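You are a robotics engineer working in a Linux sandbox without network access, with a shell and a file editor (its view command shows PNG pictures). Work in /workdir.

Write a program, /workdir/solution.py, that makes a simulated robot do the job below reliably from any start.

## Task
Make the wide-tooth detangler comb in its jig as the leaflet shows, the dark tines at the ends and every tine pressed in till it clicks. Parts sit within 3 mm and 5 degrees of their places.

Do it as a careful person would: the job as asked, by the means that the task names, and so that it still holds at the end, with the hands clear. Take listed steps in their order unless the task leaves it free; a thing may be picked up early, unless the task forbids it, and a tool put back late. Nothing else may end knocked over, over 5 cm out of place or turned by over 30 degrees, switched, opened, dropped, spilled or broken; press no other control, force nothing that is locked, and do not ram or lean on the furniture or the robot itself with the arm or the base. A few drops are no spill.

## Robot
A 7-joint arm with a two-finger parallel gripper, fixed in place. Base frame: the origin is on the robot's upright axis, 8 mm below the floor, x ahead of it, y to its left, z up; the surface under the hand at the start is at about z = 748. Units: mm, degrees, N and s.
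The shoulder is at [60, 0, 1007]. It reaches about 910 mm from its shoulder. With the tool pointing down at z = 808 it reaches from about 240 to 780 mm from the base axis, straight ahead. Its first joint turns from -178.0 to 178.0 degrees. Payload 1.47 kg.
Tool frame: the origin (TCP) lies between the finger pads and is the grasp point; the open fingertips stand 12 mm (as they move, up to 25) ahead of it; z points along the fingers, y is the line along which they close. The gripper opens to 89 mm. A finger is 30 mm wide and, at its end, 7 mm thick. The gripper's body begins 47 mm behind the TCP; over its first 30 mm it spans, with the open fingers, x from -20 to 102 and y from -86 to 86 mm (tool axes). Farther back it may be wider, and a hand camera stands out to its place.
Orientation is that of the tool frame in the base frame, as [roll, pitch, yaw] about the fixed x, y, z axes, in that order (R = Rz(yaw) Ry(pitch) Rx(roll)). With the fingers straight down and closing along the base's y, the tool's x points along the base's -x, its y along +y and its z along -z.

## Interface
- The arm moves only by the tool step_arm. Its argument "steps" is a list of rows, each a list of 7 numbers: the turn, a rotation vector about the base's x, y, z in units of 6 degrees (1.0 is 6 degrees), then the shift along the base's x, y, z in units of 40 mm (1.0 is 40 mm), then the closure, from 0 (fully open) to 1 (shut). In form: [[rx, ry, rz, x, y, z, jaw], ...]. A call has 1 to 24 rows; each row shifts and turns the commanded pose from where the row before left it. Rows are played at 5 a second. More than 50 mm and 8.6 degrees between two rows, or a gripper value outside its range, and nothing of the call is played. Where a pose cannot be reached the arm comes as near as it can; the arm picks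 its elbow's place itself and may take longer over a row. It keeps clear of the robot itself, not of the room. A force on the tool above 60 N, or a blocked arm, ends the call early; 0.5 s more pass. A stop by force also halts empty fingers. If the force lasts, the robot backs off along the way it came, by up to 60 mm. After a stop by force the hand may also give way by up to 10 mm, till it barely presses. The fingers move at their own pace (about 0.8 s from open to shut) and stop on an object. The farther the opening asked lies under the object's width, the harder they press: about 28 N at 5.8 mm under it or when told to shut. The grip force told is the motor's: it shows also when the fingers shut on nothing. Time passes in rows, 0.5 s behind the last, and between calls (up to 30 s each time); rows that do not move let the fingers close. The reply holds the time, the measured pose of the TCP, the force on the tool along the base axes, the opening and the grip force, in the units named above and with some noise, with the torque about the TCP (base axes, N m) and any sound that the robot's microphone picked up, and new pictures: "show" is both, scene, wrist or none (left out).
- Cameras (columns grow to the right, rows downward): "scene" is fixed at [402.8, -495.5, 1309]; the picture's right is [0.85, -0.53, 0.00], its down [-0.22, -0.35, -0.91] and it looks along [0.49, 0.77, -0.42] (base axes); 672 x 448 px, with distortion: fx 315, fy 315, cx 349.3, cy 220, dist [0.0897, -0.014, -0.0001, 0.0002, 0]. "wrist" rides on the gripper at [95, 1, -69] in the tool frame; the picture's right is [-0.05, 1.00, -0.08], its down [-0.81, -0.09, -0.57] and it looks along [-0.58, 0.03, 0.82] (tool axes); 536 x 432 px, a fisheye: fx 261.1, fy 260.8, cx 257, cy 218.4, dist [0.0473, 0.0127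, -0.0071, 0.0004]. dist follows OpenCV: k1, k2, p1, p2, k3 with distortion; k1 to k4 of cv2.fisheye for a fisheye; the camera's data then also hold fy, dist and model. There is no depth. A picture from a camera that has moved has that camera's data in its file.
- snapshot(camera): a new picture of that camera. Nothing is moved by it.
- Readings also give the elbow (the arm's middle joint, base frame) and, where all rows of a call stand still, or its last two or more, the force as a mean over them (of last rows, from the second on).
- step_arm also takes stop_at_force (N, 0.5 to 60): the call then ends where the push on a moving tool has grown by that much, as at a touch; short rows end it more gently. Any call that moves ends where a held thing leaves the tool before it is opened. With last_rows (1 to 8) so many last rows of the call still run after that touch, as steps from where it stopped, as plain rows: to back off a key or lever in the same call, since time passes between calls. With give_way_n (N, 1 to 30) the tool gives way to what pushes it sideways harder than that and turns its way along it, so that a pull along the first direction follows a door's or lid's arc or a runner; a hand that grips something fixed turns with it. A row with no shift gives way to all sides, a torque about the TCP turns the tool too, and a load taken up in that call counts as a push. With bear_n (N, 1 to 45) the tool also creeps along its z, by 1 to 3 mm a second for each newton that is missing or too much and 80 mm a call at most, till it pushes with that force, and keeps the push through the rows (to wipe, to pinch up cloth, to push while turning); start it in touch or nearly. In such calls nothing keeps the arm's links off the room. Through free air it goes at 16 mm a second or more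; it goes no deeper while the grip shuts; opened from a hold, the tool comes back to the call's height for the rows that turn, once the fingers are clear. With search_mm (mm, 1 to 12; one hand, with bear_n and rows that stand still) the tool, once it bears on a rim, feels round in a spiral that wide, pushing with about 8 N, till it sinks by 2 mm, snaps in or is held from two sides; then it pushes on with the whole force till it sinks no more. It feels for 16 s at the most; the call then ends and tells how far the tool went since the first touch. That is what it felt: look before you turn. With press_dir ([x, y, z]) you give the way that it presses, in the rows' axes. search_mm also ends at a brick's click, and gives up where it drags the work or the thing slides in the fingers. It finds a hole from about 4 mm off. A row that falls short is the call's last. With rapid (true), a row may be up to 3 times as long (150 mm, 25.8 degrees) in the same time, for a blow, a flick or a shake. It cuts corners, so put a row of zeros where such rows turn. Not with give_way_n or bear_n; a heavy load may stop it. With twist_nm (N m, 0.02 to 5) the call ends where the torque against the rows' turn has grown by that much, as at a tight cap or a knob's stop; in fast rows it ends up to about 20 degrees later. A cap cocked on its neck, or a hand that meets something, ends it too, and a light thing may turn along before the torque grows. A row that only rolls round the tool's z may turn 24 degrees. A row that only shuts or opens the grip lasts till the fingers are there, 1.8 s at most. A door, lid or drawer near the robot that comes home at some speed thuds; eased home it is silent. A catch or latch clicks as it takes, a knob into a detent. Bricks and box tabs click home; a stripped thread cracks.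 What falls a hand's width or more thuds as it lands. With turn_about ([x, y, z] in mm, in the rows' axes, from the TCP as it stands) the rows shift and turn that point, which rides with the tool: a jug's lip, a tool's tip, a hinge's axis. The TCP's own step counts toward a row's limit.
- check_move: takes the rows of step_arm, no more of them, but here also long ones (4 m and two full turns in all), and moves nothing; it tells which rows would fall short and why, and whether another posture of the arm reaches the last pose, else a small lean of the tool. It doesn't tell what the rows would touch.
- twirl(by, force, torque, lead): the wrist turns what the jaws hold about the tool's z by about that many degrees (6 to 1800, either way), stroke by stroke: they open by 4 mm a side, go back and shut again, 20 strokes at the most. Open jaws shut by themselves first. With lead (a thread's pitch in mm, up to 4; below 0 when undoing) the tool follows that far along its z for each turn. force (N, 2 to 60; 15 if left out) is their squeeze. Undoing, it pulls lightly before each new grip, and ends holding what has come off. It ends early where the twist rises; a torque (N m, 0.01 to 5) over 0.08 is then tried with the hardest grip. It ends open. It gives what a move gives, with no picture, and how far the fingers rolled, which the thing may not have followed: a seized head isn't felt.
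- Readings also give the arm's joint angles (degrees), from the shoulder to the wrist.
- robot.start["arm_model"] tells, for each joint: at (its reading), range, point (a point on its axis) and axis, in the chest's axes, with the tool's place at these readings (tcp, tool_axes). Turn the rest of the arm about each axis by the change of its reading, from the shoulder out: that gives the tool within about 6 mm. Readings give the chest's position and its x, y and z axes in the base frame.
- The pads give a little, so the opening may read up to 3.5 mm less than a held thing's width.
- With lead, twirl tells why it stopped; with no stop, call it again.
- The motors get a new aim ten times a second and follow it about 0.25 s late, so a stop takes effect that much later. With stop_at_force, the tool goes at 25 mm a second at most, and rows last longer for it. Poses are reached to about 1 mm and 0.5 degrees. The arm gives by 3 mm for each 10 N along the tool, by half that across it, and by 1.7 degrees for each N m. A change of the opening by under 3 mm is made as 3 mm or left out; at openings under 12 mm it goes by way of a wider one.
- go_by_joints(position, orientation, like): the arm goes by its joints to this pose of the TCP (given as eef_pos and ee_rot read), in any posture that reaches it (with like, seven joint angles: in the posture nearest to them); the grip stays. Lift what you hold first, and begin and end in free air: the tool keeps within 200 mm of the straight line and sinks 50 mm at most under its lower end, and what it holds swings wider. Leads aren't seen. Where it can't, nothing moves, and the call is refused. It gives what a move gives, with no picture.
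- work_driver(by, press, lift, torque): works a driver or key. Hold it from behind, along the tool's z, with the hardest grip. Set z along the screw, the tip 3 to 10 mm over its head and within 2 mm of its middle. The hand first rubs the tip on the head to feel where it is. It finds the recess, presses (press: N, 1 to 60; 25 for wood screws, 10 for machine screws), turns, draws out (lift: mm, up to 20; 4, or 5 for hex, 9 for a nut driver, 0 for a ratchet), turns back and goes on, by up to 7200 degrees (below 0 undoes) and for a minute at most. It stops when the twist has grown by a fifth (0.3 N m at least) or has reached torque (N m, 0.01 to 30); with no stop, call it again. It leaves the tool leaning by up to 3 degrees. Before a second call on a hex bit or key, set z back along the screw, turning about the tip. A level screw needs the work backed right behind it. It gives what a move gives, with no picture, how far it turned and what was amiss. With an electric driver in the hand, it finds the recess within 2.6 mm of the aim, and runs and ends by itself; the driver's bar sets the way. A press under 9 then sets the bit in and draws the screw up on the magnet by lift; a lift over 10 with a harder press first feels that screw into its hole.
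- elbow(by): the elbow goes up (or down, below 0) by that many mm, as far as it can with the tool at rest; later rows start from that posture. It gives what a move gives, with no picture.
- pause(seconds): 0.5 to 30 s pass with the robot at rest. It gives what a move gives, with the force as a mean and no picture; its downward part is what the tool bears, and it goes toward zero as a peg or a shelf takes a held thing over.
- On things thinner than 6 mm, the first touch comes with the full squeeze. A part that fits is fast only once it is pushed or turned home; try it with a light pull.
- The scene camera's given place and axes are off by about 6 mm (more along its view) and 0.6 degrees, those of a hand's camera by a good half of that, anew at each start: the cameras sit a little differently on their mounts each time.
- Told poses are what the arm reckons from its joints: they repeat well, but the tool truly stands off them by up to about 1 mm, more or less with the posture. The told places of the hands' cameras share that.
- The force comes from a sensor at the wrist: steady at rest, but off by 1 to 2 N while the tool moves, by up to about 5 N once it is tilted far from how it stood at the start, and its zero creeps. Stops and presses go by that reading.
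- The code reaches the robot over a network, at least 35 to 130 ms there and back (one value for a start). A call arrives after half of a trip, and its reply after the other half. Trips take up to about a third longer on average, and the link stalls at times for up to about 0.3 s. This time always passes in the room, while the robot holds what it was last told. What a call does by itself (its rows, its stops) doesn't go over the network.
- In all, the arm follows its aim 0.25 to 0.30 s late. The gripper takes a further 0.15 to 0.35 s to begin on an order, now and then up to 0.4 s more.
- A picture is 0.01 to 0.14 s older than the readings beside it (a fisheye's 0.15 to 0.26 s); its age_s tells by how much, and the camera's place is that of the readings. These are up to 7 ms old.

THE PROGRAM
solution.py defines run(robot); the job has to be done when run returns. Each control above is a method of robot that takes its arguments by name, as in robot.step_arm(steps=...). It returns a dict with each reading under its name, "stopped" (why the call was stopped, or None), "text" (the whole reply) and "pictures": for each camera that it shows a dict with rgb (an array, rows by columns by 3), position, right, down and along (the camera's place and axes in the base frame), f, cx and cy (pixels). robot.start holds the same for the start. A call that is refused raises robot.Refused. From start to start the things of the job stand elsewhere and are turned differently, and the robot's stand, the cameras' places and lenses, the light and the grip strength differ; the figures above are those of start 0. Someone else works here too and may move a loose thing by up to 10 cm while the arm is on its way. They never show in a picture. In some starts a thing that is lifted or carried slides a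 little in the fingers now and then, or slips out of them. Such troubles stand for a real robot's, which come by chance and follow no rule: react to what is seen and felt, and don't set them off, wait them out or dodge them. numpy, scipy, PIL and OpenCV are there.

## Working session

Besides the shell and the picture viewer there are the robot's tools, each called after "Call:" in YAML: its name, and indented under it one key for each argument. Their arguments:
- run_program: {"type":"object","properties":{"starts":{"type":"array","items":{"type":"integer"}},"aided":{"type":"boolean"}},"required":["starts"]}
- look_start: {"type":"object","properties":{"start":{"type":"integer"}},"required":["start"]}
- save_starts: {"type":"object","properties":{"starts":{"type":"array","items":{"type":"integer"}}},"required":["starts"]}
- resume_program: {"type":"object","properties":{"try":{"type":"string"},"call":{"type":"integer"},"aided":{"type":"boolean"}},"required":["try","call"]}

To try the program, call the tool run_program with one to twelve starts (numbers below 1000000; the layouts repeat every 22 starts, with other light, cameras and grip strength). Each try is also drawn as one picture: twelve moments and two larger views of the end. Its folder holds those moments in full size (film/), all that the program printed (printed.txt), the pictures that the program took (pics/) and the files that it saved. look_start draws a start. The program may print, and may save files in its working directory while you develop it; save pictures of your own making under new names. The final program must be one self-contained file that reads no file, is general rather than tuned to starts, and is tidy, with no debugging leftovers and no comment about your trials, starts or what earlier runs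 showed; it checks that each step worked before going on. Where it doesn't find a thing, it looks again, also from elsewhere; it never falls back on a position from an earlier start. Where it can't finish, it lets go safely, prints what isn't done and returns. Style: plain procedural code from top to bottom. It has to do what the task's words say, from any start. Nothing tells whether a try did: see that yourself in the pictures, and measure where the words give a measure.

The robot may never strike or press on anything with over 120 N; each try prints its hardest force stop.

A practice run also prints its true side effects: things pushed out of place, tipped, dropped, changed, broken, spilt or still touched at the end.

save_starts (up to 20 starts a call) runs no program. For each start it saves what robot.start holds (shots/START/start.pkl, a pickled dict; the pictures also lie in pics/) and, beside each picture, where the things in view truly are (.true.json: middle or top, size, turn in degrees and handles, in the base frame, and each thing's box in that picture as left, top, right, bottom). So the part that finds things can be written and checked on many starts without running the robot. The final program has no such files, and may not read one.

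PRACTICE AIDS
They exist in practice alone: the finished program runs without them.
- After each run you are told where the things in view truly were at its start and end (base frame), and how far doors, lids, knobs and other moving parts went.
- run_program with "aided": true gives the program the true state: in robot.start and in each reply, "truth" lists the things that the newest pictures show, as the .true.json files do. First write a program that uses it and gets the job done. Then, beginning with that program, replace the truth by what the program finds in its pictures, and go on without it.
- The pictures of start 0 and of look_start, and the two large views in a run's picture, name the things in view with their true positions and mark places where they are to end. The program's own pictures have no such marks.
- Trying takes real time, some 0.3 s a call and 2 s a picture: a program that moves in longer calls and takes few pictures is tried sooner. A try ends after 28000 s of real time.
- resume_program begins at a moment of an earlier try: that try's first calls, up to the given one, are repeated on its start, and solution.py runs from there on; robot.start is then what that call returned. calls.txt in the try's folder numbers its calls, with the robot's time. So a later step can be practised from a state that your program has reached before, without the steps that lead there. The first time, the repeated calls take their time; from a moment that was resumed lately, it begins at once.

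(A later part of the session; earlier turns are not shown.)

```bash
cd /workdir && cat src/80_tines.py src/90_run.py src/26_held.py; cat dev/build.sh dev/ed.py dev/exp.py
```

```text
# ---------------------------------------------------------------- fitting the tines

def take_standing_tine(job, tines):
    """Grips the handiest of some standing tines; returns how it is held."""
    grips = [(standing_grip(job, tine), tine) for tine in tines]
    grip, tine = min(grips, key=lambda pair: pair[0].cost if pair[0] else np.inf)
    if grip is None:
        raise Trouble("a tine is out of reach")
    note("TAKE", tine.kind, tine.foot, "cost", grip.cost, "heading", wrap(heading_of(grip.tool) - job.fixture[3]), "tilt", grip.tilt)  # dev
    job.jaw = 1 - 22 / FULL_GAP
    travel(job, grip.tcp + 55 * UP, grip.tool)
    job.racked = [other for other in job.racked if other is not tine]
    approach(job, grip.tcp, grip.tool)
    lower_onto(job, np.zeros(3), grip.tcp, grip.tool)
    grip_part(job, TINE_WIDTH[tine.kind] * job.size)
    held = held_as(job, tine, grip.tilt)
    held.foot[1] = 0
    return held


def bring_tine(job, held, index):
    """Carries the held tine round the front of the jig to its hole; measures both there and corrects the held foot."""
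    angle, load = job.fixture[3], tine_points(held, job.size, 10)
    along, front, _ = jig_coordinates(job, job.tcp + job.tool @ held.foot)
    move(job, job.tcp + 14 * job.size * UP, pace=5)
    low, stops = RACK_TOP * job.size + 5, []
    if abs(along) > 150 and held.tilt < 30:
        lane = np.sign(along) * 158
        stops = [(lane, front, low, job.tool), (lane, max(front, 55), low, job.tool)]
    high = (JIG_FLOOR + SPINE_HEIGHT) * job.size + 8
    for *place, tool in stops + [(HOLES[index] * job.size - 10, 50, high, tool_axes(angle, -20))]:
        carry(job, at(job.fixture, *place) - tool @ held.foot, tool, load)
    if job.reply["finger_gap"] < job.holding - 0.8:
        held.foot = held.foot - TINE_FREE * held.axis
        lay_down(job, held)
        raise Mishap("it slid in the fingers")
    pic = look(job)
    job.spine, seen = fit_spine([pic], job.mount, job.size, job.seat, np.array([1, 1, 0.01, 0.2, 0.01]), range(index, 8))
    note("holes", (job.spine - job.seat)[:3] @ turn(UP * angle), (job.spine - job.seat)[3], seen, dev_true(job, job.seat[:3], "spine"))  # dev
    sight = measure_foot(pic, job.mount, job.size, held)
    note("foot", np.array(sight), dev_true(job, job.tcp + job.tool @ (held.foot + held.axis * TINE_LENGTH[held.kind] * job.size / 2)), held.tilt + 20, held.foot)  # dev
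    if sight is not None:
        beside, below = sight
        held.foot = held.foot + [0, beside, 0] - held.axis * (below - 1.5 if abs(below - 1.5) > 2 else 0)


def caught_sideways(job):
    """Whether the held tine resists a nudge to either side, as it does with its peg in a hole."""
    side, forces = job.tool[:, 1], []
    for shift in (2.0, -4.0, 2.0):
        play(job, [(np.zeros(3), shift * side)] + [(np.zeros(3), np.zeros(3))] * 2)
        forces.append(job.force @ side)
    note("nudge", np.array(forces))  # dev
    return forces[1] - forces[0] > 1.5


def insert_tine(job, held, index):
    """Feels the held tine into its hole, presses as hard as the grip bears and lets go; True if it clicked."""
    flat = held.tilt > 30
    heading = job.fixture[3] - (28 if flat else 0)
    tool, hole = tool_axes(heading, held.tilt), hole_places(job.spine, job.size)[index]
    beside = 32 * unit(job.fixture[3] + 90) - 6 * unit(job.fixture[3])
    move(job, hole + beside + 14 * UP - tool @ held.foot, tool, pace=15)
    firm = 9.0 if flat else 30.0
    for ahead, left in PROBES:
        target = hole + ahead * unit(heading) + left * unit(heading + 90)
        lower_onto(job, held.foot, target + 3 * UP, tool)
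        _, way = press(job, held.foot, target, PEG_LENGTH * job.size + 1, lambda way: firm if way > 0.5 else 7.0, not flat)
        clicked = "snap" in job.sounds
        if clicked or way > 0.5 and caught_sideways(job):
            set_gap(job, 22)
            return clicked
    lay_down(job, held)
    raise Mishap("the tine didn't find its hole")


def press_from_above(job, index):
    """Presses a started tine home with the shut fingertips; True at its click, or if it is felt to be home already."""
    tool = tool_axes(job.fixture[3])
    top = hole_places(job.spine, job.size)[index] + (TINE_LENGTH[HOLE_KINDS[index]] - PEG_LENGTH) * job.size * UP
    travel(job, top + 24 * UP - tool @ TINE_GRIP, tool, top[2] + FINGERTIP + 24)
    set_gap(job, 0)
    lower_onto(job, TINE_GRIP, top + 10 * UP, tool)
    touch, _ = press(job, TINE_GRIP, top, 4.0, lambda way: 36.0)
    return "snap" in job.sounds or touch is not None and abs(touch) < 1.5


def fetch_tine(job, index, strays_first):
    """Gets a tine for a hole, a stray one before those in the racks.

    Returns how it is held, or None if it already stands in that hole.
    """
    kind = HOLE_KINDS[index]
    racked = [tine for tine in job.racked if tine.kind == kind]
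    started = hole_places(job.spine, job.size)[index] - 4 * UP
    sockets = [started] + [slot for slot in job.slots if all(np.any(tine.foot != slot) for tine in job.racked)]
    for _ in range(4):
        astray = len(racked) < HOLE_KINDS[index:].count(kind) and (strays_first or not racked)
        tine = find_stray(job, kind, sockets) if astray else None
        if tine is None:
            if not racked:
                raise Trouble(f"no {kind} tine was found")
            return take_standing_tine(job, racked)
        job.last_seen = tine.foot + 30 * tine.axis
        if tine.axis[2] > 0.97:
            socket = min(sockets, key=lambda foot: np.linalg.norm(foot - tine.foot))
            if np.linalg.norm((socket - tine.foot)[:2]) > 4:
                socket = np.array([*job.last_seen[:2], tine.foot[2]])
            standing = SimpleNamespace(foot=socket, axis=UP, kind=kind)
            return None if socket is started else take_standing_tine(job, [standing])
        grip = flat_grip(job, tine)
        note("flat ease", grip.ease)  # dev
        if grip.ease > 0 and all(np.linalg.norm(grip.tcp - place) > 6 for place, _ in job.tried):
            job.tried.append((grip.tcp, grip.tool[:, 1]))
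            return take_flat_tine(job, tine, grip)
        move_loose_tine(job, tine)
        clear_hand(job)
    raise Mishap("the stray tine won't stay where it is laid")


def place_tine(job, index):
    """Fits a tine into a hole, trying again after each mishap until it has clicked."""
    for attempt in range(16):
        try:
            held = fetch_tine(job, index, attempt < 8)
            if held is not None:
                bring_tine(job, held, index)
            if held is not None and insert_tine(job, held, index) or press_from_above(job, index):
                foot = hole_places(job.spine, job.size)[index] - UP * PEG_LENGTH * job.size
                job.fitted.append(SimpleNamespace(foot=foot, axis=UP, kind=HOLE_KINDS[index]))
                note("RESULT", index, attempt, job.reply["joint angles"])  # dev
                if attempt:
                    clear_hand(job)
                return
            raise Mishap("it didn't click")
        except Mishap as mishap:
            print(f"tine {index + 1}: {mishap}")
            note("MISHAP", mishap, ((job.tcp - job.fixture[:3]) @ turn(UP * job.fixture[3])).round())  # dev
            clear_hand(job)
    raise Trouble(f"tine {index + 1} wouldn't go in")


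# ---------------------------------------------------------------- the job

def inspect_comb(job):
    """Looks whether each hole holds the tine that the leaflet shows there."""
    pics = look_round(job, hole_places(job.spine, job.size).mean(0))
    wrong = [k + 1 for k, tine in enumerate(job.fitted) if tine_kind(pics, job.mount, job.size, tine.foot) != tine.kind]
    note("inspect", wrong)  # dev
    if wrong:
        raise Trouble(f"the tines in holes {wrong} don't look right")


def withdraw(job):
    """Puts down whatever the hand holds and lifts it clear."""
    for step in (put_down, lambda job: rise(job, LOOKOUT_HEIGHT))[0 if job.holding else 1:]:
        try:
            step(job)
        except (Mishap, job.robot.Refused) as trouble:
            print("while withdrawing:", trouble)


def run(robot):
    job = SimpleNamespace(robot=robot, jaw=0.0, mount=np.zeros(6), sounds="", fixture=None, spine=None, fitted=[],
                          holding=0.0, last_seen=None, tried=[])
    take_reading(job, robot.start)
    try:
        place_spine(job, survey(job))
        for index in range(len(HOLES)):
            place_tine(job, index)
        clear_hand(job)
        inspect_comb(job)
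        print("done: the spine is in its jig and all eight tines have clicked in")
    except (Trouble, robot.Refused) as trouble:
        withdraw(job)
        print(f"not done: {trouble}; the spine is {'not ' * (job.spine is None)}in the jig, "
              f"and {len(HOLES) - len(job.fitted)} of {len(HOLES)} tines remain to be fitted")
def measure_foot(pic, mount, size, held):
    """Where the held tine's foot shows against the table: mm beside and below the expected place, or None."""
    step, side = 0.15, np.array([0.0, 1.0, 0.0])
    below, beside = np.arange(-22, 22, step), np.arange(-33, 34) * step
    points = held.foot - below[:, None, None] * held.axis + beside[None, :, None] * side
    tint, _ = tints(pic, mount, pic["tcp"] + points @ pic["tool"].T)
    table_like = np.exp(tint[..., 2] - tint[..., 0] if held.kind == "light" else tint[..., 2])
    reach = round(1.5 / step)
    edge = np.r_[np.ones(reach), 0, -np.ones(reach)] / reach
    rise_at = np.convolve(table_like[:, abs(beside) < 1.3].mean(1), edge, "same")
    rise_at[:4 * reach] = rise_at[-2 * reach:] = 0
    end = rise_at.argmax()
    note("foot edge", rise_at[end])  # dev
    if rise_at[end] < 0.06:
        return None
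    across = table_like[end - 3 * reach:end - reach].mean(0)
    centres = np.arange(-1.5, 1.5, 0.05)
    rim = np.linspace(0.1, 1.1, 6)
    contrast = sum(np.interp(centres[:, None] + sign * (PEG_RADIUS * size + rim), beside, across)
                   - np.interp(centres[:, None] + sign * (PEG_RADIUS * size - rim), beside, across) for sign in (-1, 1))
    return centres[contrast.sum(1).argmax()], below[end]


cd /workdir; cat src/*.py > dev/sol.py
if [ "$1" = final ]; then grep -v '# dev$' dev/sol.py > solution.py; else cp dev/sol.py solution.py; fi
python3 -m py_compile solution.py
def sub(f,a,b):
    s=open('/workdir/src/'+f).read(); assert s.count(a)==1,(f,a,s.count(a)); open('/workdir/src/'+f,'w').write(s.replace(a,b))
def func(f,name,text):
    """Replaces a whole top-level function."""
    s=open('/workdir/src/'+f).read(); a=s.index('def '+name+'(')
    b=s.find('\n\n\n',a)
    open('/workdir/src/'+f,'w').write(s[:a]+(text.strip('\n')+'\n\n\n' if text else '')+(s[b+3:] if b>0 else ''))
"""Builds solution.py = library + a job state from a pickle + an experiment body."""
import sys,pickle,base64
def build(body, pkls):
    states=[pickle.load(open(f,'rb')) for f in pkls]
    blob=base64.b64encode(pickle.dumps([(p['tcp'],j) for p,j in states])).decode()
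    src=open('dev/sol.py').read()+f'''

import base64
def run(robot):
    S=pickle.loads(base64.b64decode("{blob}"))
    j=min(S,key=lambda s:np.linalg.norm(s[0]-robot.start["eef_pos"]))[1]
    job=SimpleNamespace(robot=robot,**j)
    for k,v in dict(tried=[],holding=False,spine=job.seat,last_seen=job.seat[:3],clicks=0).items():
        if getattr(job,k,None) is None: setattr(job,k,v)
    take_reading(job,robot.start)
    experiment(job)
'''+open(body).read()
    open('solution.py','w').write(src)
if __name__=='__main__': build(sys.argv[1],sys.argv[2:])
```

```bash
cd /workdir && cat src/10_camera.py src/20_find.py src/22_marks.py src/24_parts.py
```

```text
# ---------------------------------------------------------------- geometry and cameras

def unit(angle):
    """Level unit vector at an angle in degrees."""
    return np.array([np.cos(np.radians(angle)), np.sin(np.radians(angle)), 0.0])


def angle_of(vector):
    return np.degrees(np.arctan2(vector[1], vector[0]))


def axis_of(pose):
    """Unit vector along a part given as (x, y, z, angle, slope)."""
    return unit(pose[3]) * np.cos(np.radians(pose[4])) + UP * np.sin(np.radians(pose[4]))


def frame_of(pose):
    return turn(UP * pose[3]) @ turn([0, -pose[4], 0])


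def end_for_end(pose):
    return pose * [1, 1, 1, 1, -1] + [0, 0, 0, 180, 0]


def wrap(angle):
    return (angle + 180.0) % 360.0 - 180.0


def turn(rotvec):
    return Rotation.from_rotvec(rotvec, degrees=True).as_matrix()


def rotvec_of(matrix):
    return Rotation.from_matrix(matrix).as_rotvec(degrees=True)


def camera_pose(pic, mount):
    """Place and axes of a picture's camera; mount is the hand camera's mounting error."""
    axes = np.array([pic["right"], pic["down"], pic["along"]]).T
    if not pic["on_hand"]:
        return np.array(pic["position"]), axes
    return pic["position"] + axes @ mount[:3], axes @ turn(mount[3:])


def to_pixels(pic, local):
    """Pixels of points given in the camera's axes, and their angles off its axis."""
    k = pic["dist"]
    across = np.hypot(local[..., 0], local[..., 1]) + 1e-9
    angle = np.arctan2(across, local[..., 2])
    if pic["model"] == "fisheye":
        t = np.minimum(angle, 1.6)
        radius = t * (1 + k[0] * t**2 + k[1] * t**4 + k[2] * t**6 + k[3] * t**8)
    else:
        t = np.tan(np.minimum(angle, 1.1))
        radius = t * (1 + k[0] * t**2 + k[1] * t**4 + k[4] * t**6)
    column = pic["cx"] + pic["f"] * radius * local[..., 0] / across
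    row = pic["cy"] + pic["fy"] * radius * local[..., 1] / across
    return np.stack([column, row], -1), np.degrees(angle)


def project(pic, mount, points):
    origin, axes = camera_pose(pic, mount)
    return to_pixels(pic, (points - origin) @ axes)[0]


def box_points(x_range, y_range, z_range, spacing=6.0):
    ticks = [np.linspace(a, b, int(abs(b - a) / spacing) + 2) for a, b in (x_range, y_range, z_range)]
    return np.stack(np.meshgrid(*ticks), -1).reshape(-1, 3)


def fingertip(gap):
    """How far ahead of the TCP the fingers end; they swing on an arc as they open."""
    return FINGERTIP - 56.6 + np.sqrt(57**2 - (max(gap, 30) / 2 - 8.5)**2)


def clear_pixels(pic, mount):
    """Mask of the pixels that show the room rather than the gripper or the lens's rim."""
    mask = np.ones(pic["rgb"].shape[:2], np.uint8)
    if pic["on_hand"]:
        half, tip = pic["gap"] / 2, fingertip(pic["gap"])
        parts = [box_points((-30, 38), (-54, 54), (-80, -53))]
        for side in (-1, 1):
            pad = box_points((-15, 15), (half, half + 8), (tip - 36, tip))
            knuckle = box_points((-17, 17), (half + 1, half + 19), (tip - 52, tip - 28))
            link = box_points((-17, 17), (14, half + 44), (-70, tip - 66))
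            parts += [part * [1, side, 1] for part in (np.vstack([pad, knuckle]), np.vstack([knuckle, link]))]
        for part in parts:
            outline = project(pic, mount, pic["tcp"] + part @ pic["tool"].T)
            cv2.fillConvexPoly(mask, cv2.convexHull(outline.round().astype(np.int32)), 0)
    return mask


def sample(pic, mount, points):
    """Colours at a 2-D array of points, and which of those points the picture shows."""
    origin, axes = camera_pose(pic, mount)
    pixels, angle = to_pixels(pic, (points - origin) @ axes)
    pixels = pixels.astype(np.float32)
    colours = cv2.remap(pic["rgb"].astype(np.float32), pixels, None, cv2.INTER_CUBIC)
    shown = cv2.remap(pic["clear"], pixels, None, cv2.INTER_NEAREST) > 0
    return np.clip(colours, 0, 255), shown & (angle < VIEW_LIMIT)


def tints(pic, mount, points):
    """Like sample, but as logarithms of the colours' ratios to that of the table."""
    colours, shown = sample(pic, mount, points)
    return np.log((colours / pic["ground"] + 0.04) / 1.04), shown


def level_grid(centre, half, step, angle=0.0):
    """Square grid of points on a level plane; its columns run along the angle."""
    ticks = np.arange(-round(half / step), round(half / step) + 1) * step
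    return centre + ticks[None, :, None] * unit(angle) + ticks[:, None, None] * unit(angle + 90)


def picture_of(reply, camera, mount):
    pic = dict(reply["pictures"][camera], on_hand=camera == "wrist", gap=reply["finger_gap"])
    pic["tcp"], pic["tool"] = pose_of(reply)
    pic["clear"] = clear_pixels(pic, mount)
    rows, columns = pic["clear"].shape
    pic["ground"] = np.median(pic["rgb"][rows // 10:rows // 2, columns // 5:-columns // 5], axis=(0, 1))
    return pic


def pose_of(reply):
    return np.array(reply["eef_pos"], float), Rotation.from_euler("xyz", reply["ee_rot"], degrees=True).as_matrix()


# ---------------------------------------------------------------- finding things in pictures

def bar_kernel(length, width, margin, angle, step, offset=0.0):
    """Weights that compare a bar with its border; offset shifts the bar across its length."""
    grid = level_grid(np.zeros(3), np.hypot(length / 2 + margin, abs(offset) + width / 2 + margin), step)
    outside = np.maximum(abs(grid @ unit(angle)) - length / 2, abs(grid @ unit(angle + 90) - offset) - width / 2)
    inner, border = outside <= 0, (outside > margin / 3) & (outside <= margin)
    return (inner / inner.sum() - border / border.sum()).astype(np.float32)


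def best_places(scores, grid, angles, count, apart):
    """The best few (score, point, angle) of one score map per angle, some way apart."""
    best, which = np.max(scores, 0), np.argmax(scores, 0)
    places = []
    for _ in range(count):
        cell = np.unravel_index(best.argmax(), best.shape)
        places.append((best[cell], grid[cell], angles[which[cell]]))
        best[np.linalg.norm(grid - grid[cell], axis=-1) < apart] = -1
    return places


def guess_fixture(pic, mount):
    """Likely places (middle, angle) of the dark jig with a rack across each end."""
    step = 5.0
    grid = level_grid(np.array([SHOULDER[0], 0.0, TABLE_GUESS + 8]), 1000, step)
    colours, shown = sample(pic, mount, grid)
    light = np.log(colours.max(-1) * shown + 8)
    around = cv2.morphologyEx(light, cv2.MORPH_CLOSE, cv2.getStructuringElement(cv2.MORPH_ELLIPSE, (19, 19)))
    dark = cv2.GaussianBlur(np.clip((around - light - 0.15) / 0.35, 0, 1) * shown, (0, 0), 1.0)
    angles = np.arange(0.0, 180.0, 3.0)
    scores = []
    for angle in angles:
        jig = cv2.filter2D(dark, -1, bar_kernel(250, 45, 30, angle, step))
        rack = cv2.dilate(cv2.filter2D(dark, -1, bar_kernel(180, 30, 30, angle + 90, step)), np.ones((5, 5)))
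        shift = np.round(unit(angle)[1::-1] * RACK_ALONG / step).astype(int)
        parts = np.clip([jig, np.roll(rack, shift, (0, 1)), np.roll(rack, -shift, (0, 1))], 0.02, 1)
        scores.append(np.cbrt(parts.prod(0)))
    places = best_places(scores, grid - 8 * UP, angles, 2, 100)
    return [(middle, angle) for score, middle, angle in places if score > 0.5]


def disc_scores(pic, mount, grid, radius, bright):
    """How well a bright disc (a screw) or a dark one (a hole) fits at each point of a level grid."""
    step = np.linalg.norm(grid[0, 1] - grid[0, 0])
    colours, shown = sample(pic, mount, grid)
    if bright:
        slot = cv2.getStructuringElement(cv2.MORPH_ELLIPSE, (2 * round(1 / step) + 1,) * 2)
        image = cv2.morphologyEx(100 * np.log(colours.mean(-1) + 15), cv2.MORPH_CLOSE, slot)
    else:
        image = -colours[..., 0]
    image = image.astype(float)
    distance = np.linalg.norm(level_grid(np.zeros(3), radius + 2, step), axis=-1)
    window = (distance <= radius + 2) / np.sum(distance <= radius + 2)
    shape = np.clip(radius - distance, -0.6, 0.6)
    shape -= np.sum(shape * window)
    shape /= np.sqrt(np.sum(shape**2 * window))
    spread = cv2.filter2D(image**2, -1, window) - cv2.filter2D(image, -1, window)**2
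    scores = cv2.filter2D(image, -1, shape * window) / np.sqrt(np.maximum(spread, 0) + 40)
    return scores * (cv2.filter2D(shown.astype(float), -1, window) > 0.99)


def measure_disc(pic, mount, point, radius, bright, within):
    """Middle of the disc that lies within so many mm of the point, on its level; None if there is none."""
    ray = point - pic["position"]
    if -ray[2] < 0.5 * np.linalg.norm(ray):
        return None
    grid = level_grid(point, within + radius + 2.5, 0.25)
    scores = disc_scores(pic, mount, grid, radius, bright)
    distance = np.linalg.norm(grid - point, axis=-1)
    scores[distance > within + 0.5] = 0
    cell = np.unravel_index(scores.argmax(), scores.shape)
    if scores[cell] < 0.62 or distance[cell] > within:
        return None
    weights = np.maximum(scores - scores[cell] + 0.08, 0) * (np.linalg.norm(grid - grid[cell], axis=-1) < 2)
    return np.tensordot(weights, grid) / weights.sum()


def all_discs(pic, mount, centre, half, radius, bright):
    """Middles of everything like such a disc on the level of the centre."""
    grid = level_grid(centre, half, 0.8)
    scores = disc_scores(pic, mount, grid, radius, bright)
    return grid[(scores > 0.5) & (scores == cv2.dilate(scores, np.ones((7, 7))))]


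def on_level(pic, mount, points, height):
    """The points moved along their lines of sight to another height."""
    origin = camera_pose(pic, mount)[0]
    return origin + (points - origin) * ((height - origin[2]) / (points[..., 2] - origin[2]))[..., None]


def at(fixture, along, front, height):
    """A point given along the jig, toward its front and over the table."""
    x, y, table, angle, _ = fixture
    return np.array([x, y, table + height]) + along * unit(angle) + front * unit(angle + 90)


def screw_places(fixture):
    size = fixture[4]
    signs = [(a, b) for a in (-1, 1) for b in (-1, 1)]
    jig = [at(fixture, *(JIG_SCREW * [a, b, 1] * size)) for a, b in signs]
    racks = [at(fixture, a * RACK_ALONG, b * RACK_SCREW * size, RACK_SCREW_HEIGHT * size) for a, b in signs]
    return np.array(jig + racks)


def match_screws(pic, mount, middle, angle):
    """The fixture (x, y, table, angle, size) whose screws the picture shows near a guess; None if none."""
    spots = all_discs(pic, mount, middle + 10 * UP, 280, SCREW_RADIUS, True)
    expected = screw_places([*middle, angle, 1.04])
    best, best_score = None, 4.3
    for table in np.arange(-36, 37, 3.0) + middle[2]:
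        low, high = (on_level(pic, mount, spots, table + 1.04 * h) for h in (JIG_SCREW[2], RACK_SCREW_HEIGHT))
        near = [low[np.linalg.norm((low - screw)[:, :2], axis=1) < 55] for screw in expected[:4]]
        for side, starts, ends in ((-1, near[0], near[2]), (1, near[1], near[3])):
            for start, end in ((a, b) for a in starts for b in ends):
                size, direction = np.linalg.norm(end - start) / (2 * JIG_SCREW[0]), angle_of(end - start)
                if not 0.88 < size < 1.22 or abs(wrap(direction - angle)) > 7:
                    continue
                centre = (start + end) / 2 - side * JIG_SCREW[1] * size * unit(direction + 90)
                fixture = np.array([centre[0], centre[1], table, direction, size])
                gaps = [np.linalg.norm(((low if k < 4 else high) - screw)[:, :2], axis=1).min()
                        for k, screw in enumerate(screw_places(fixture))]
                score = np.exp(-np.square(gaps) / 18).sum()
                if score > best_score:
                    best, best_score = fixture, score
    return best


def fit_fixture(pics, mount, fixture):
    """Refines the fixture and the camera's mounting error together from the screws in all pictures.

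    Also returns how far, in pixels, each screw seen lies from the result.
    """
    first = np.concatenate([np.zeros(6), fixture])
    leeway = np.array([3, 3, 3, 0.5, 0.5, 0.5, 30, 30, 10, 10, 0.2])
    values = np.concatenate([mount, fixture])
    for within in (5.0, 2.0):
        sights = []
        for pic in pics:
            for k, screw in enumerate(screw_places(values[6:])):
                spot = measure_disc(pic, values[:6], screw, SCREW_RADIUS * values[10], True, within)
                if spot is not None:
                    sights.append((pic, k, project(pic, values[:6], spot)))

        def misfit(trial):
            screws = screw_places(trial[6:])
            errors = [project(pic, trial[:6], screws[k]) - pixel for pic, k, pixel in sights]
            return np.concatenate([0.3 * (trial - first) / leeway, *errors])

        result = least_squares(misfit, values, loss="soft_l1", f_scale=0.5, x_scale=leeway)
        values = result.x
    return values[:6], values[6:], np.linalg.norm(result.fun[11:].reshape(-1, 2), axis=1)


def facing_lettering(pics, mount, fixture):
    """The fixture, turned if need be so that HANDLE and TINES lie on its front side."""
    lettering = [(along, front) for along in (*range(-85, -48, 3), *range(28, 53, 3)) for front in (18.5, 20, 21.5)]
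    brightness = []
    for sign in (1, -1):
        points = np.array([[at(fixture, *np.array([sign * a, sign * b, JIG_FLOOR]) * fixture[4]) for a, b in lettering]])
        views = [tints(pic, mount, points) for pic in pics]
        brightness.append(np.concatenate([tint[shown] for tint, shown in views]).mean())
    return fixture + [0, 0, 0, 0 if brightness[0] > brightness[1] else 180, 0]


def tine_kind(pics, mount, size, foot, axis=UP):
    """Which tine has its foot at this point: "light", "dark" or None."""
    points = (foot + axis * size * np.arange(18.0, 48.0, 3.0)[:, None])[None]
    views = [tints(pic, mount, points) for pic in pics]
    seen = np.concatenate([tint[shown] for tint, shown in views])
    red, green, blue = seen.T
    if len(seen) < 5 or np.median(red - blue) < 0.1:
        return None
    return "light" if np.median(red - green) < 0.53 * np.median(red - blue) else "dark"


def standing_things(pics, mount, fixture):
    """Top points of whatever coloured stands about on the table, such as the bottles."""
    grid = level_grid(at(fixture, 0, 60, 38), 480, 5.0)
    coloured, seen = 0, 0
    for pic in pics:
        tint, shown = tints(pic, mount, grid)
        coloured = coloured + (shown & (np.ptp(tint, axis=-1) > 0.3))
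        seen = seen + shown
    return grid[(seen >= 2) & (coloured > 0.8 * seen)] + 25 * UP


def leaflet_edge(pics, mount, fixture):
    """Middle and angle of the edge on which the cream-coloured leaflet stands behind the jig."""
    step = 2.0
    grid = level_grid(at(fixture, 0, -130, 0), 460, step, fixture[3])
    views = [tints(pic, mount, grid) for pic in pics]
    seen = sum(shown.astype(float) for _, shown in views)
    cream = sum(np.interp(tint[..., 0] - tint[..., 2], [-0.03, 0.1, 0.16, 0.24], [-0.03, 0.1, 0.1, -0.05]) * shown
                for tint, shown in views) / (seen + 0.5)
    plausible = (abs((grid - fixture[:3]) @ unit(fixture[3] + 90) + 145) < 60) & (seen > 0)
    near = level_grid(np.zeros(3), LEAFLET_WIDTH / 2, step)
    angles, scores = np.arange(-20.0, 20.1, 0.5), []
    for angle in angles:
        front = near @ unit(angle + 90)
        kernel = -front * np.exp(-front**2 / 32) * (abs(near @ unit(angle)) < LEAFLET_WIDTH / 2)
        scores.append(cv2.filter2D(cream, -1, kernel / abs(kernel).sum()) * plausible)
    note("leaflet score", np.max(scores) * 100)  # dev
    return best_places(scores, grid, angles + fixture[3], 1, 0)[0][1:]


def wood_map(pic, mount, points):
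    tint, shown = tints(pic, mount, points)
    return (np.clip((tint[..., 0] - tint[..., 1] - 0.1) / 0.1, 0, 1) * shown).astype(np.float32)


def guess_spines(pic, mount, fixture):
    """Places (middle, angle) of wooden bars as long as the spine."""
    step, size = 3.0, fixture[4]
    grid = level_grid(at(fixture, 0, 80, 14 * size), 570, step)
    wood = cv2.GaussianBlur(wood_map(pic, mount, grid), (0, 0), 0.7)
    angles = np.arange(0.0, 180.0, 4.0)
    scores = [cv2.filter2D(wood, -1, bar_kernel(SPINE_LENGTH * size, 16, 27, angle, step)) for angle in angles]
    return [(middle, angle) for score, middle, angle in best_places(scores, grid, angles, 2, 120) if score > 0.35]


def hole_places(spine, size):
    """The holes of a spine, given as x, y, z of the middle of its top and the angle and slope toward its tip."""
    return spine[:3] + HOLES[:, None] * size * axis_of(spine)


def spine_points(spine, size):
    return spine[:3] + box_points((-SPINE_LENGTH / 2, SPINE_LENGTH / 2), (-9, 9), (-SPINE_HEIGHT, 0), 9) * size @ frame_of(spine).T


def match_holes(pic, mount, size, middle, angle):
    """The spine whose eight holes the picture shows near a guess of its top; None if they don't all show."""
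    spots = all_discs(pic, mount, middle, 150, HOLE_RADIUS * size, False)
    spots = spots[abs((spots - middle) @ unit(angle + 90)) < 25]
    best, best_error = None, 1.6
    for first in spots:
        for last in spots:
            ratio = np.linalg.norm(first - last) / ((HOLES[0] - HOLES[-1]) * size)
            if not 0.88 < ratio < 1.3:
                continue
            error = np.linalg.norm(np.linspace(first, last, 8)[:, None] - spots, axis=-1).min(1).max()
            handle = last + (last - first) * np.linspace(0.25, 0.6, 10)[None, :, None]
            if error < best_error and wood_map(pic, mount, handle).mean() > 0.6:
                origin = camera_pose(pic, mount)[0]
                direction = angle_of(first - last)
                centre = origin + (first - origin) / ratio - HOLES[0] * size * unit(direction)
                best, best_error = np.array([*centre, direction, 0.0]), error
    return best


def fit_spine(pics, mount, size, spine, leeway, holes=range(8), within=2.5):
    """Refines a spine from its open holes, each value within about its leeway; also how many holes were seen."""
    sights = []
    for pic in pics:
        for k in holes:
            spot = measure_disc(pic, mount, hole_places(spine, size)[k], HOLE_RADIUS * size, False, within)
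            if spot is not None:
                sights.append((pic, k, project(pic, mount, spot)))

    def misfit(change):
        places = hole_places(spine + change * leeway, size)
        return np.concatenate([0.2 * change, *[project(pic, mount, places[k]) - pixel for pic, k, pixel in sights]])

    return spine + least_squares(misfit, np.zeros(5), loss="soft_l1", f_scale=0.5).x * leeway, len(sights)


def follow_spine(pic, mount, size, spine, leeway):
    """Like fit_spine, for a spine that may also have shifted along its length; None if its holes don't show."""
    shifts, pitch = np.arange(-90.0, 91.0), (HOLES[0] - HOLES[1]) * size
    for within in (6.0, 4.0, 2.5):
        axis = axis_of(spine)
        holes = hole_places(spine, size) + shifts[:, None, None] * axis
        red = [tints(pic, mount, holes + way * axis)[0][..., 0] for way in (-pitch / 2, -1.3, 1.3, pitch / 2)]
        counts = np.clip((np.minimum(red[0], red[3]) - np.maximum(red[1], red[2])) / 0.45, 0, 1).sum(1)
        tip, beyond = (wood_map(pic, mount, holes + way * pitch * axis)[:, 0] for way in (0.4, 1.4))
        best = np.argmax(counts + 0.8 * (tip - beyond) - abs(shifts) / 40)
        spine, seen = fit_spine([pic], mount, size, spine + [*(shifts[best] * axis), 0, 0], leeway, within=within)
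    note("follow", counts[best], seen, np.sort((counts + 0.8 * (tip - beyond))[abs(shifts - shifts[best]) > 8])[-1] - 0.8 * (tip - beyond)[best])  # dev
    return spine if counts[best] > 4.5 and seen >= 2 else None
```

```bash
cd /workdir && cat src/27_loose.py
```

```text
def tine_points(tine, size, stations=None):
    """Rings of points round a tine: at the ends of its peg, its shaft and its taper, or at so many even stations."""
    length, radius = TINE_LENGTH[tine.kind], TINE_WIDTH[tine.kind] / 2
    heights = np.array([0, PEG_LENGTH, PEG_LENGTH, 0.6 * length, length - 1.5, length]) * size
    radii = np.array([PEG_RADIUS, PEG_RADIUS, radius, radius, 2.1, 0.8]) * size
    if stations:
        even = np.linspace(0, heights[-1], stations)
        heights, radii = even, np.interp(even, heights, radii)
    first = np.cross(tine.axis, [0.6, 0.1, -0.8])
    first /= np.linalg.norm(first)
    angles = np.linspace(0, 2 * np.pi, 16, endpoint=False)[:, None]
    ring = np.cos(angles) * first + np.sin(angles) * np.cross(tine.axis, first)
    return (tine.foot + heights[:, None, None] * tine.axis + radii[:, None, None] * ring).reshape(-1, 3)


def tine_solids(tine, size):
    """The points that span a tine's peg, and those that span its body."""
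    return np.split(tine_points(tine, size), [32])


def tine_at(pose, size, kind):
    """The tine with its middle at pose[:3] and the angle and slope of its axis in pose[3:]."""
    axis = axis_of(pose)
    return SimpleNamespace(foot=pose[:3] - axis * TINE_LENGTH[kind] * size / 2, axis=axis, kind=kind)


def stray_warmth(job, pic):
    """A picture of how wood-coloured each pixel is, in which the known parts of the comb are masked."""
    tint = np.log(cv2.GaussianBlur(pic["rgb"].astype(np.float32), (0, 0), 0.6) / pic["ground"] + 0.04)
    solids = [solid for tine in job.racked + job.fitted for solid in tine_solids(tine, job.size)]
    for along, half_along, half_front, top in [] if job.spine is None else SPINE_BLOCKS * job.size:
        corners = box_points((along - half_along, along + half_along), (-half_front, half_front), (JIG_FLOOR + 4, top))
        solids.append(job.fixture[:3] + corners @ turn(-UP * job.fixture[3]))
    free = pic["clear"].copy()
    for solid in solids:
        cv2.fillConvexPoly(free, cv2.convexHull(project(pic, job.mount, solid).round().astype(np.int32)), 0)
    return dict(pic, rgb=(tint[..., 0] - tint[..., 2]).astype(np.float32), clear=cv2.erode(free, np.ones((5, 5))))


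def warm_patches(job, warmth):
    """Tine-sized patches of wood colour on the table, short of the leaflet: (point, warmth) of each."""
    step = 1.5
    grid = level_grid(at(job.fixture, 0, 0, 5), 400, step, job.fixture[3])
    edge, angle = job.leaflet
    level, shown = sample(warmth, job.mount, grid)
    shown &= ((grid - edge) @ unit(angle + 90) > -12) | (abs((grid - edge) @ unit(angle)) > 0.55 * LEAFLET_WIDTH)
    shown &= abs((grid - job.fixture[:3]) @ unit(job.fixture[3] + 90) - 50) < 250
    warm = cv2.GaussianBlur(level * shown, (0, 0), 1.0) > 0.15
    count, labels, stats, _ = cv2.connectedComponentsWithStats(warm.astype(np.uint8))
    patches = [labels == k for k in range(1, count) if 50 < stats[k, cv2.CC_STAT_AREA] * step**2 < 2500]
    return [(grid[patch].mean(0), np.percentile(level[patch], 70)) for patch in patches]


def weighted_views(maps, level):
    """For each warmth picture, weights that count wood of this warmth for a part and all else against it."""
    weights = [np.dstack([np.clip(2 * pic["rgb"] / level - 1, -1, 1) * pic["clear"], pic["clear"]]) for pic in maps]
    return [(pic, cv2.resize(weight, None, fx=ZOOM, fy=ZOOM)) for pic, weight in zip(maps, weights)]


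def overlap(views, mount, solids, grown=0):
    """Sum of the pictures' weights within the outline of convex solids, and the unmasked area there, in square mm."""
    total = np.zeros(2)
    for pic, weights in views:
        parts = [((project(pic, mount, solid) + 0.5) * ZOOM - 0.5).round().astype(np.int32) for solid in solids]
        corner = np.maximum(np.vstack(parts).min(0) - grown, 0)
        right, bottom = np.maximum(np.vstack(parts).max(0) + grown + 1, 0)
        window = weights[corner[1]:bottom, corner[0]:right]
        if window.size:
            inside = np.zeros(window.shape[:2], np.uint8)
            for part in parts:
                cv2.fillConvexPoly(inside, cv2.convexHull(part - corner), 1)
            inside = cv2.dilate(inside, np.ones((2 * grown + 1,) * 2))
            cell = (np.linalg.norm(solids[-1].mean(0) - pic["position"]) / pic["f"] / ZOOM)**2
            total += np.array(cv2.mean(window, inside)[:2]) * cv2.countNonZero(inside) * cell
    return total


def outline_misfit(job, views, solids, weight):
    """How badly a part fits the pictures; its weight favours low places, as far down as the table."""
    heights = np.vstack(solids)[:, 2] - job.fixture[2]
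    middle, sunk = (heights.min() + heights.max()) / 2, max(0.0, -heights.min())
    return weight * (middle + 15 * sunk) - overlap(views, job.mount, solids)[0]


def stands_out(views, mount, solids):
    """Whether the pictures show wood within the solids' outline and none round it."""
    inner, outer = (overlap(views, mount, solids, grown) for grown in (0, 4 * ZOOM))
    contrast = inner[0] / (inner[1] + 40) - (outer[0] - inner[0]) / (outer[1] - inner[1] + 40)
    note("contrast", contrast, inner.round())  # dev
    return contrast > 1.0 and inner[0] > 0.3 * inner[1] + 40


def refined(misfit, pose, *scales):
    """The pose near a guess with the least misfit, searched at each of these scales in turn."""
    for scale in scales:
        simplex = pose + scale * np.vstack([np.zeros(5), np.diag([1, 1, 1, 2, 3])])
        pose = minimize(misfit, pose, method="Nelder-Mead",
                        options=dict(initial_simplex=simplex, xatol=0.15, fatol=1, maxfev=250)).x
    return pose


def fit_tine(job, maps, point, level, kind, sockets):
    """The lying, leaning or standing tine that a patch in the first of the warmth pictures is; None if it isn't one.

    Sockets are the places of a tine's foot in the empty holes where it may stand.
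    """
    views = weighted_views(maps, level)

    def misfit(pose):
        return outline_misfit(job, views, tine_solids(tine_at(pose, job.size, kind), job.size), 2.0)

    slopes = ((0, 5), (0, 12), (0, 19), (0, 32), (-25, 15), (25, 15), (-55, 25), (60, 27), (85, 30))
    guesses = [min((np.array([*on_level(maps[0], job.mount, point, job.fixture[2] + height), angle, slope])
                    for angle in range(0, 360, 12)), key=misfit) for slope, height in slopes]
    guesses += [np.array([*(foot + UP * TINE_LENGTH[kind] * job.size / 2), 0, 90])
                for foot in sockets if np.linalg.norm((foot - point)[:2]) < 50]
    pose = min((refined(misfit, guess, 4) for guess in guesses), key=misfit)
    pose = min((refined(misfit, way, 2, 0.7) for way in (pose, end_for_end(pose))), key=misfit)
    tine = tine_at(pose, job.size, kind)
    note("fit tine", kind, jig_coordinates(job, pose[:3]), pose[3:] - [job.fixture[3], 0], "level", level, dev_true(job, pose[:3]))  # dev
    return tine if stands_out(views, job.mount, tine_solids(tine, job.size)) else None


def fit_fallen_spine(job, maps, middle, angle):
    """A spine on its side or back near a guess, given like an upright one in its place; None if it isn't there."""
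    line = middle + unit(angle) * np.arange(-80.0, 80.0, 4.0)[None, :, None]
    views = weighted_views(maps, max(0.2, np.percentile([sample(pic, job.mount, line)[0] for pic in maps], 70)))
    boxes = [box_points(*ranges, SPINE_LENGTH) * job.size for ranges in FALLEN_SPINE]

    def solids(pose):
        return [pose[:3] + box @ frame_of(pose).T for box in boxes]

    def misfit(pose):
        return outline_misfit(job, views, solids(pose), 40.0)

    spine = refined(misfit, np.array([*middle, angle, 0.0]), 6, 3)
    spine = min((refined(misfit, way, 2, 0.7) for way in (spine, end_for_end(spine))), key=misfit)
    note("fallen", jig_coordinates(job, spine[:3]), spine[3:], dev_true(job, spine[:3], "spine"))  # dev
    if not stands_out(views, job.mount, solids(spine)):
        return None
    spine[2] = max(spine[2] - SPINE_WIDTH * job.size / 2, job.fixture[2]) + SPINE_HEIGHT * job.size
    return spine
```

```bash
cd /workdir && grep -vE "press|eased|contrast|follow" runs/026_start20/log.txt | cut -c1-260 | sed -n 20,110p; cat runs/026_start20/printed.txt | head -30
```

```text
[86] spine down 4.25 [ 1.  -0.1  0.6] [6, 1]
[92] spine down 11.35 [ 0.2 -0.1  0.3] [6, 2]
[93] carry [ 4. 50. 42.] 8
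[98] MISHAP it didn't sink into the jig [ 5. 49. 55.]
[104] spine grip (22.520776470364055, 0, 0.0, 0.0)
[108] over spine [584.02 154.58 750.89  83.61  -0.02] ('true', array([-0.58, -0.04, -9.89]), 0, -97.0)
[112] gap 15.5 15.29 [0.66 0.14 0.51] 24.7
[113] held spine [ 0.09  0.33 -0.03] [ 0.32 -0.04] -0.14 ('true', array([-0.36, -0.  , -0.65]), 1, -97.0)
[114] carry [ 8. 50. 39.] 0
[116] held spine [ 0.16 -0.16  0.02] [-0.02 -0.09] -0.13 ('true', array([-0.02, -0.08, -1.06]), 1, -97.0)
[116] carry [ 8. -0. 54.] 0
[124] spine down 8.44 [0.3 0.1 0.5] [0, 0]
[130] spine down 8.18 [ 0.  -0.2  0.6] [1, 0]
[136] spine down 7.51 [-0.6 -0.1 -0.1] [2, 0]
[142] spine down 8.04 [-0.2 -0.1  0.2] [3, 0]
[148] spine down 8.04 [0.  0.2 0.3] [4, 0]
[154] spine down 8.16 [0.5 0.3 0.3] [5, 0]
[160] spine down 2.01 [0.1 3.  1. ] [6, 0]
[174] spine off [-0.08 -0.11  0.9 ] [-0.02  0.06]
[174] RESULT spine
[174] TAKE dark [634.5  346.42 735.8 ] cost 10.8 heading -90.0 tilt 0.0
[183] gap 10.4 10.36 [0.5  0.21 0.39] 24.8
[184] carry [158.  28.  62.] 0
[185] carry [158.  63.  62.] 0
[186] carry [85. 50. 78.] 0
[190] holes [ 0.23 -0.17  0.  ] 0.01 8 ('true', array([-0.47,  0.35, -7.98]), 0, -96.0)
[190] foot edge 0.34
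[190] foot [0.1  1.55] ('true', array([ 0.09,  0.3 , -0.  ]), 20, -7.0) 20.0 [-8.36  0.   42.49]
[213] RESULT 0 0 [39.1, 43.9, -23.3, 87.3, 20.2, 53.3, 106.2]
[213] TAKE light [594.5  350.87 735.8 ] cost 0.0 heading 0.0 tilt 0.0
[223] gap 8.6 8.75 [0.72 0.4  0.32] 24.3
[224] carry [149.  61.  62.] 0
[225] carry [149.  61.  62.] 0
[226] carry [71. 50. 78.] 0
[228] ODD 283.6 ['stopped in row 4: the held thing left the tool; the commanded pose is now the measured one'] [51.3, 43.0, -29.8, 88.1, 3.5, 63.9, 120.9] 0.0
[228] MISHAP the part slipped out of the fingers [71. 49. 79.]
[233] stray? [145.  52.   5.]
[240] fit tine light [128.89  56.86  28.92] [  3.5  -89.44] level 0.38 ('true', array([-0.08, -0.22,  0.07]), 0, -109.0)
[240] flat ease -247.95
[240] loose grip 5.0 (0, 22.135987551901472, 21, 0, 0, 6.0, 19.9)
[262] gap 8.6 8.75 [0.53 0.11 0.33] 25.4
[263] carry [51. 62. 32.] 24
[271] STRAIGHTEN [-27.0, 75.4, 73.0, 62.4, -19.9, 99.5, -107.8]
[273]    to [23.0, 10.6, -1.6, 83.6, 0.2, 85.7, 89.8]
[275] stray? [59. 73.  5.]
[282] fit tine light [59.65 72.86  4.37] [56.22 -0.01] level 0.33 ('true', array([-0.39,  1.56, -0.38]), 90, 50.0)
[282] flat ease 14.96
[300] ground 0.02
[301] gap 8.3 8.75 [0.6  1.08 0.17] 24.8
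[302] carry [85. 50. 75.] 0
[305] ODD 402.9 ['out of reach, approached as far as the arm can: row 14 (row 14: joint 7 at its end (1 is at the shoulder); short by 1.0 mm and 7.0 degrees)'] [-8.0, 89.1, 98.2, 64.8, -91.0, 120.8, -175.3] 8.3
[306] ODD 408.5 ['stopped in row 24: the held thing left the tool; the commanded pose is now the measured one'] [-48.0, 95.6, 93.3, 113.5, -98.2, 74.2, 12.4] 0.0
[306] MISHAP the part slipped out of the fingers [83. 52. 75.]
[308] STRAIGHTEN [-46.8, 90.2, 100.6, 112.0, -90.6, 78.8, 12.3]
[310]    to [25.7, 22.9, -2.7, 66.7, 1.0, 90.6, 89.4]
[312] stray? [77. 56.  5.]
[319] fit tine light [78.74 55.14  4.4 ] [-30.74  -0.26] level 0.32 ('true', array([ 0.03, -0.37, -0.41]), 90, 143.0)
[319] flat ease -27.25
[319] loose grip 11.09 (0, 14.08653753302821, 21, 0, 0, 3.3, 4.2)
[339] gap 8.3 8.75 [0.35 0.59 0.45] 25.0
[340] carry [52. 63. 39.] 8
[351] stray? [58. 72.  5.]
[358] fit tine light [59.49 73.75  4.37] [57.28 -0.3 ] level 0.35 ('true', array([ 0.24, -0.7 , -0.38]), 90, -130.0)
[358] flat ease 14.23
[358] loose grip 9.09 (0, 22.135987551901472, 21, 0, 0, 3.3, 4.1)
[378] gap 8.3 8.75 [0.28 0.67 0.23] 24.8
[379] carry [56. 69. 39.] 0
[389] stray? [59. 73.  5.]
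[396] fit tine light [60.74 74.25  4.36] [56.41 -0.41] level 0.34 ('true', array([ 0.22, -0.24, -0.37]), 90, -130.0)
[396] flat ease 13.92
[396] loose grip 10.09 (0, 31.19161882313389, 21, 0, 0, 3.3, 4.0)
[416] gap 8.3 8.75 [0.32 0.74 0.46] 24.7
[417] carry [62. 76. 39.] 0
[427] stray? [59. 73.  5.]
[434] fit tine light [60.31 74.33  4.34] [36.2  -0.16] level 0.33 ('true', array([ 0.55,  0.25, -0.35]), 90, -150.0)
[434] flat ease 14.59
[434] loose grip 11.09 (0, 14.08653753302821, 21, 0, 0, 3.3, 4.1)
[454] gap 8.3 8.75 [0.34 0.5  0.41] 24.7
[455] carry [47. 66. 39.] 0
[462] MISHAP the stray tine won't stay where it is laid [ 47.  66. 147.]
[466] stray? [58. 73.  5.]
[473] fit tine light [59.26 74.45  4.34] [36.16 -0.21] level 0.34 ('true', array([-0.36, -0.28, -0.35]), 90, -150.0)
[473] flat ease 14.44
[473] loose grip 13.49 (0, 14.08653753302821, 21, 0, -8, 3.3, 4.1)
[493] gap 8.3 8.75 [0.57 0.68 0.64] 24.7
[494] carry [42. 61. 39.] 0
[504] stray? [59. 74.  5.]
[511] fit tine light [60.8  74.88  4.26] [36.55 -0.27] level 0.34 ('true', array([-0.11,  0.31, -0.27]), 90, -150.0)
[511] flat ease 14.29
[511] loose grip 13.84 (0, 31.19161882313389, 21, 0, 12.5, 3.3, 3.9)
[531] gap 8.3 8.75 [0.51 0.68 0.56] 24.9
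spine: it didn't sink into the jig
tine 2: the part slipped out of the fingers
tine 2: the part slipped out of the fingers
tine 2: the stray tine won't stay where it is laid
tine 2: the stray tine won't stay where it is laid
tine 2: the stray tine won't stay where it is laid
tine 2: the stray tine won't stay where it is laid
tine 2: the stray tine won't stay where it is laid
tine 2: the stray tine won't stay where it is laid
tine 3: the stray tine won't stay where it is laid
tine 3: the stray tine won't stay where it is laid
tine 3: the stray tine won't stay where it is laid
tine 3: the stray tine won't stay where it is laid
tine 3: the stray tine won't stay where it is laid
tine 3: the stray tine won't stay where it is laid
tine 3: the stray tine won't stay where it is laid
tine 3: the stray tine won't stay where it is laid
tine 4: the stray tine won't stay where it is laid
tine 4: the stray tine won't stay where it is laid
tine 4: the stray tine won't stay where it is laid
tine 4: the stray tine won't stay where it is laid
tine 4: the stray tine won't stay where it is laid
tine 4: the stray tine won't stay where it is laid
tine 4: the stray tine won't stay where it is laid
tine 4: the stray tine won't stay where it is laid
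tine 5: the stray tine won't stay where it is laid
tine 5: the stray tine won't stay where it is laid
tine 5: the stray tine won't stay where it is laid
tine 5: the stray tine won't stay where it is laid
tine 5: the stray tine won't stay where it is laid
```

```bash
cd /workdir && python3 -c "
import pickle,numpy as np
np.set_printoptions(precision=2,suppress=True)
s=pickle.load(open('shots/20/start.pkl','rb'))
m=s['arm_model']
print(type(m)); 
import pprint; pprint.pprint(m)
print({k:v for k,v in s.items() if k not in ('pictures','arm_model','text')})
"; head -5 runs/026_start20/calls.txt; sed -n 225,250p runs/026_start20/calls.txt | cut -c1-200
```

```text
<class 'dict'>
{'at': [71.25, 1.1, 0.44, 97.88, 0.01, 81.03, -108.37],
 'axis': [[0.0, 0.0, 1.0],
          [-0.9469, 0.3215, 0.0],
          [0.0062, 0.0181, 0.9998],
          [-0.9493, 0.3142, 0.0001],
          [0.3104, 0.9377, -0.1561],
          [-0.9493, 0.3143, 0.0004],
          [-0.0004, 0.0, -1.0]],
 'point': [[60.0, 0.0, 0.0],
           [60.0, 0.0, 0.0],
           [61.8, 5.3, 292.9],
           [78.3, 55.1, 291.9],
           [188.4, 387.8, 315.0],
           [188.4, 387.8, 315.0],
           [212.3, 459.9, 218.0]],
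 'range': [[-175.0, 175.0],
           [-116.0, 118.0],
           [-175.0, 175.0],
           [-3.0, 181.0],
           [-175.0, 175.0],
           [-95.0, 178.0],
           [-175.0, 175.0]],
 'slides': [False, False, False, False, False, False, False],
 'tcp': [212.2, 459.9, 68.2],
 'tool_axes': [[-1.0, -0.0009, 0.0004],
               [-0.0009, 1.0, 0.0],
               [-0.0004, 0.0, -1.0]]}
{'stopped': None, 'time': 0.0, 'eef_pos': [212.3, 459.9, 1075.1], 'ee_rot': [180.0, 0.0, -179.9], 'force': [0.0, 0.0, 0.0], 'torque': [0.0, 0.0, 0.0], 'finger_gap': 88.9, 'finger_force': 0.1, 'joint angles': [71.2, 1.1, 0.4, 97.9, 0.0, 81.0, -108.4], 'elbow': [77.9, 55.1, 1299.2], 'chest position': [0.1, -0.0, 1007.0], 'chest axes': [[1.0, 0.0, 0.0], [0.0, 1.0, 0.0], [0.0, 0.0, 1.0]]}
1 0.8 s step_arm
2 7.1 s step_arm
3 10.3 s step_arm
4 11.4 s step_arm
5 12.4 s step_arm
225 280.4 s step_arm
226 281.4 s step_arm
227 282.2 s step_arm
228 283.6 s step_arm
229 285.0 s step_arm
230 287.0 s step_arm
231 288.6 s step_arm
232 290.3 s step_arm
233 291.3 s step_arm
234 292.7 s step_arm
235 293.7 s step_arm
236 294.5 s step_arm
237 297.3 s step_arm
238 298.3 s step_arm
239 301.5 s step_arm
240 302.5 s step_arm
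241 305.7 s step_arm
242 310.5 s step_arm
243 311.9 s step_arm
244 313.5 s step_arm
245 314.3 s step_arm
246 315.0 s step_arm
247 315.8 s step_arm
248 316.6 s step_arm
249 317.4 s step_arm
250 318.4 s step_arm
```

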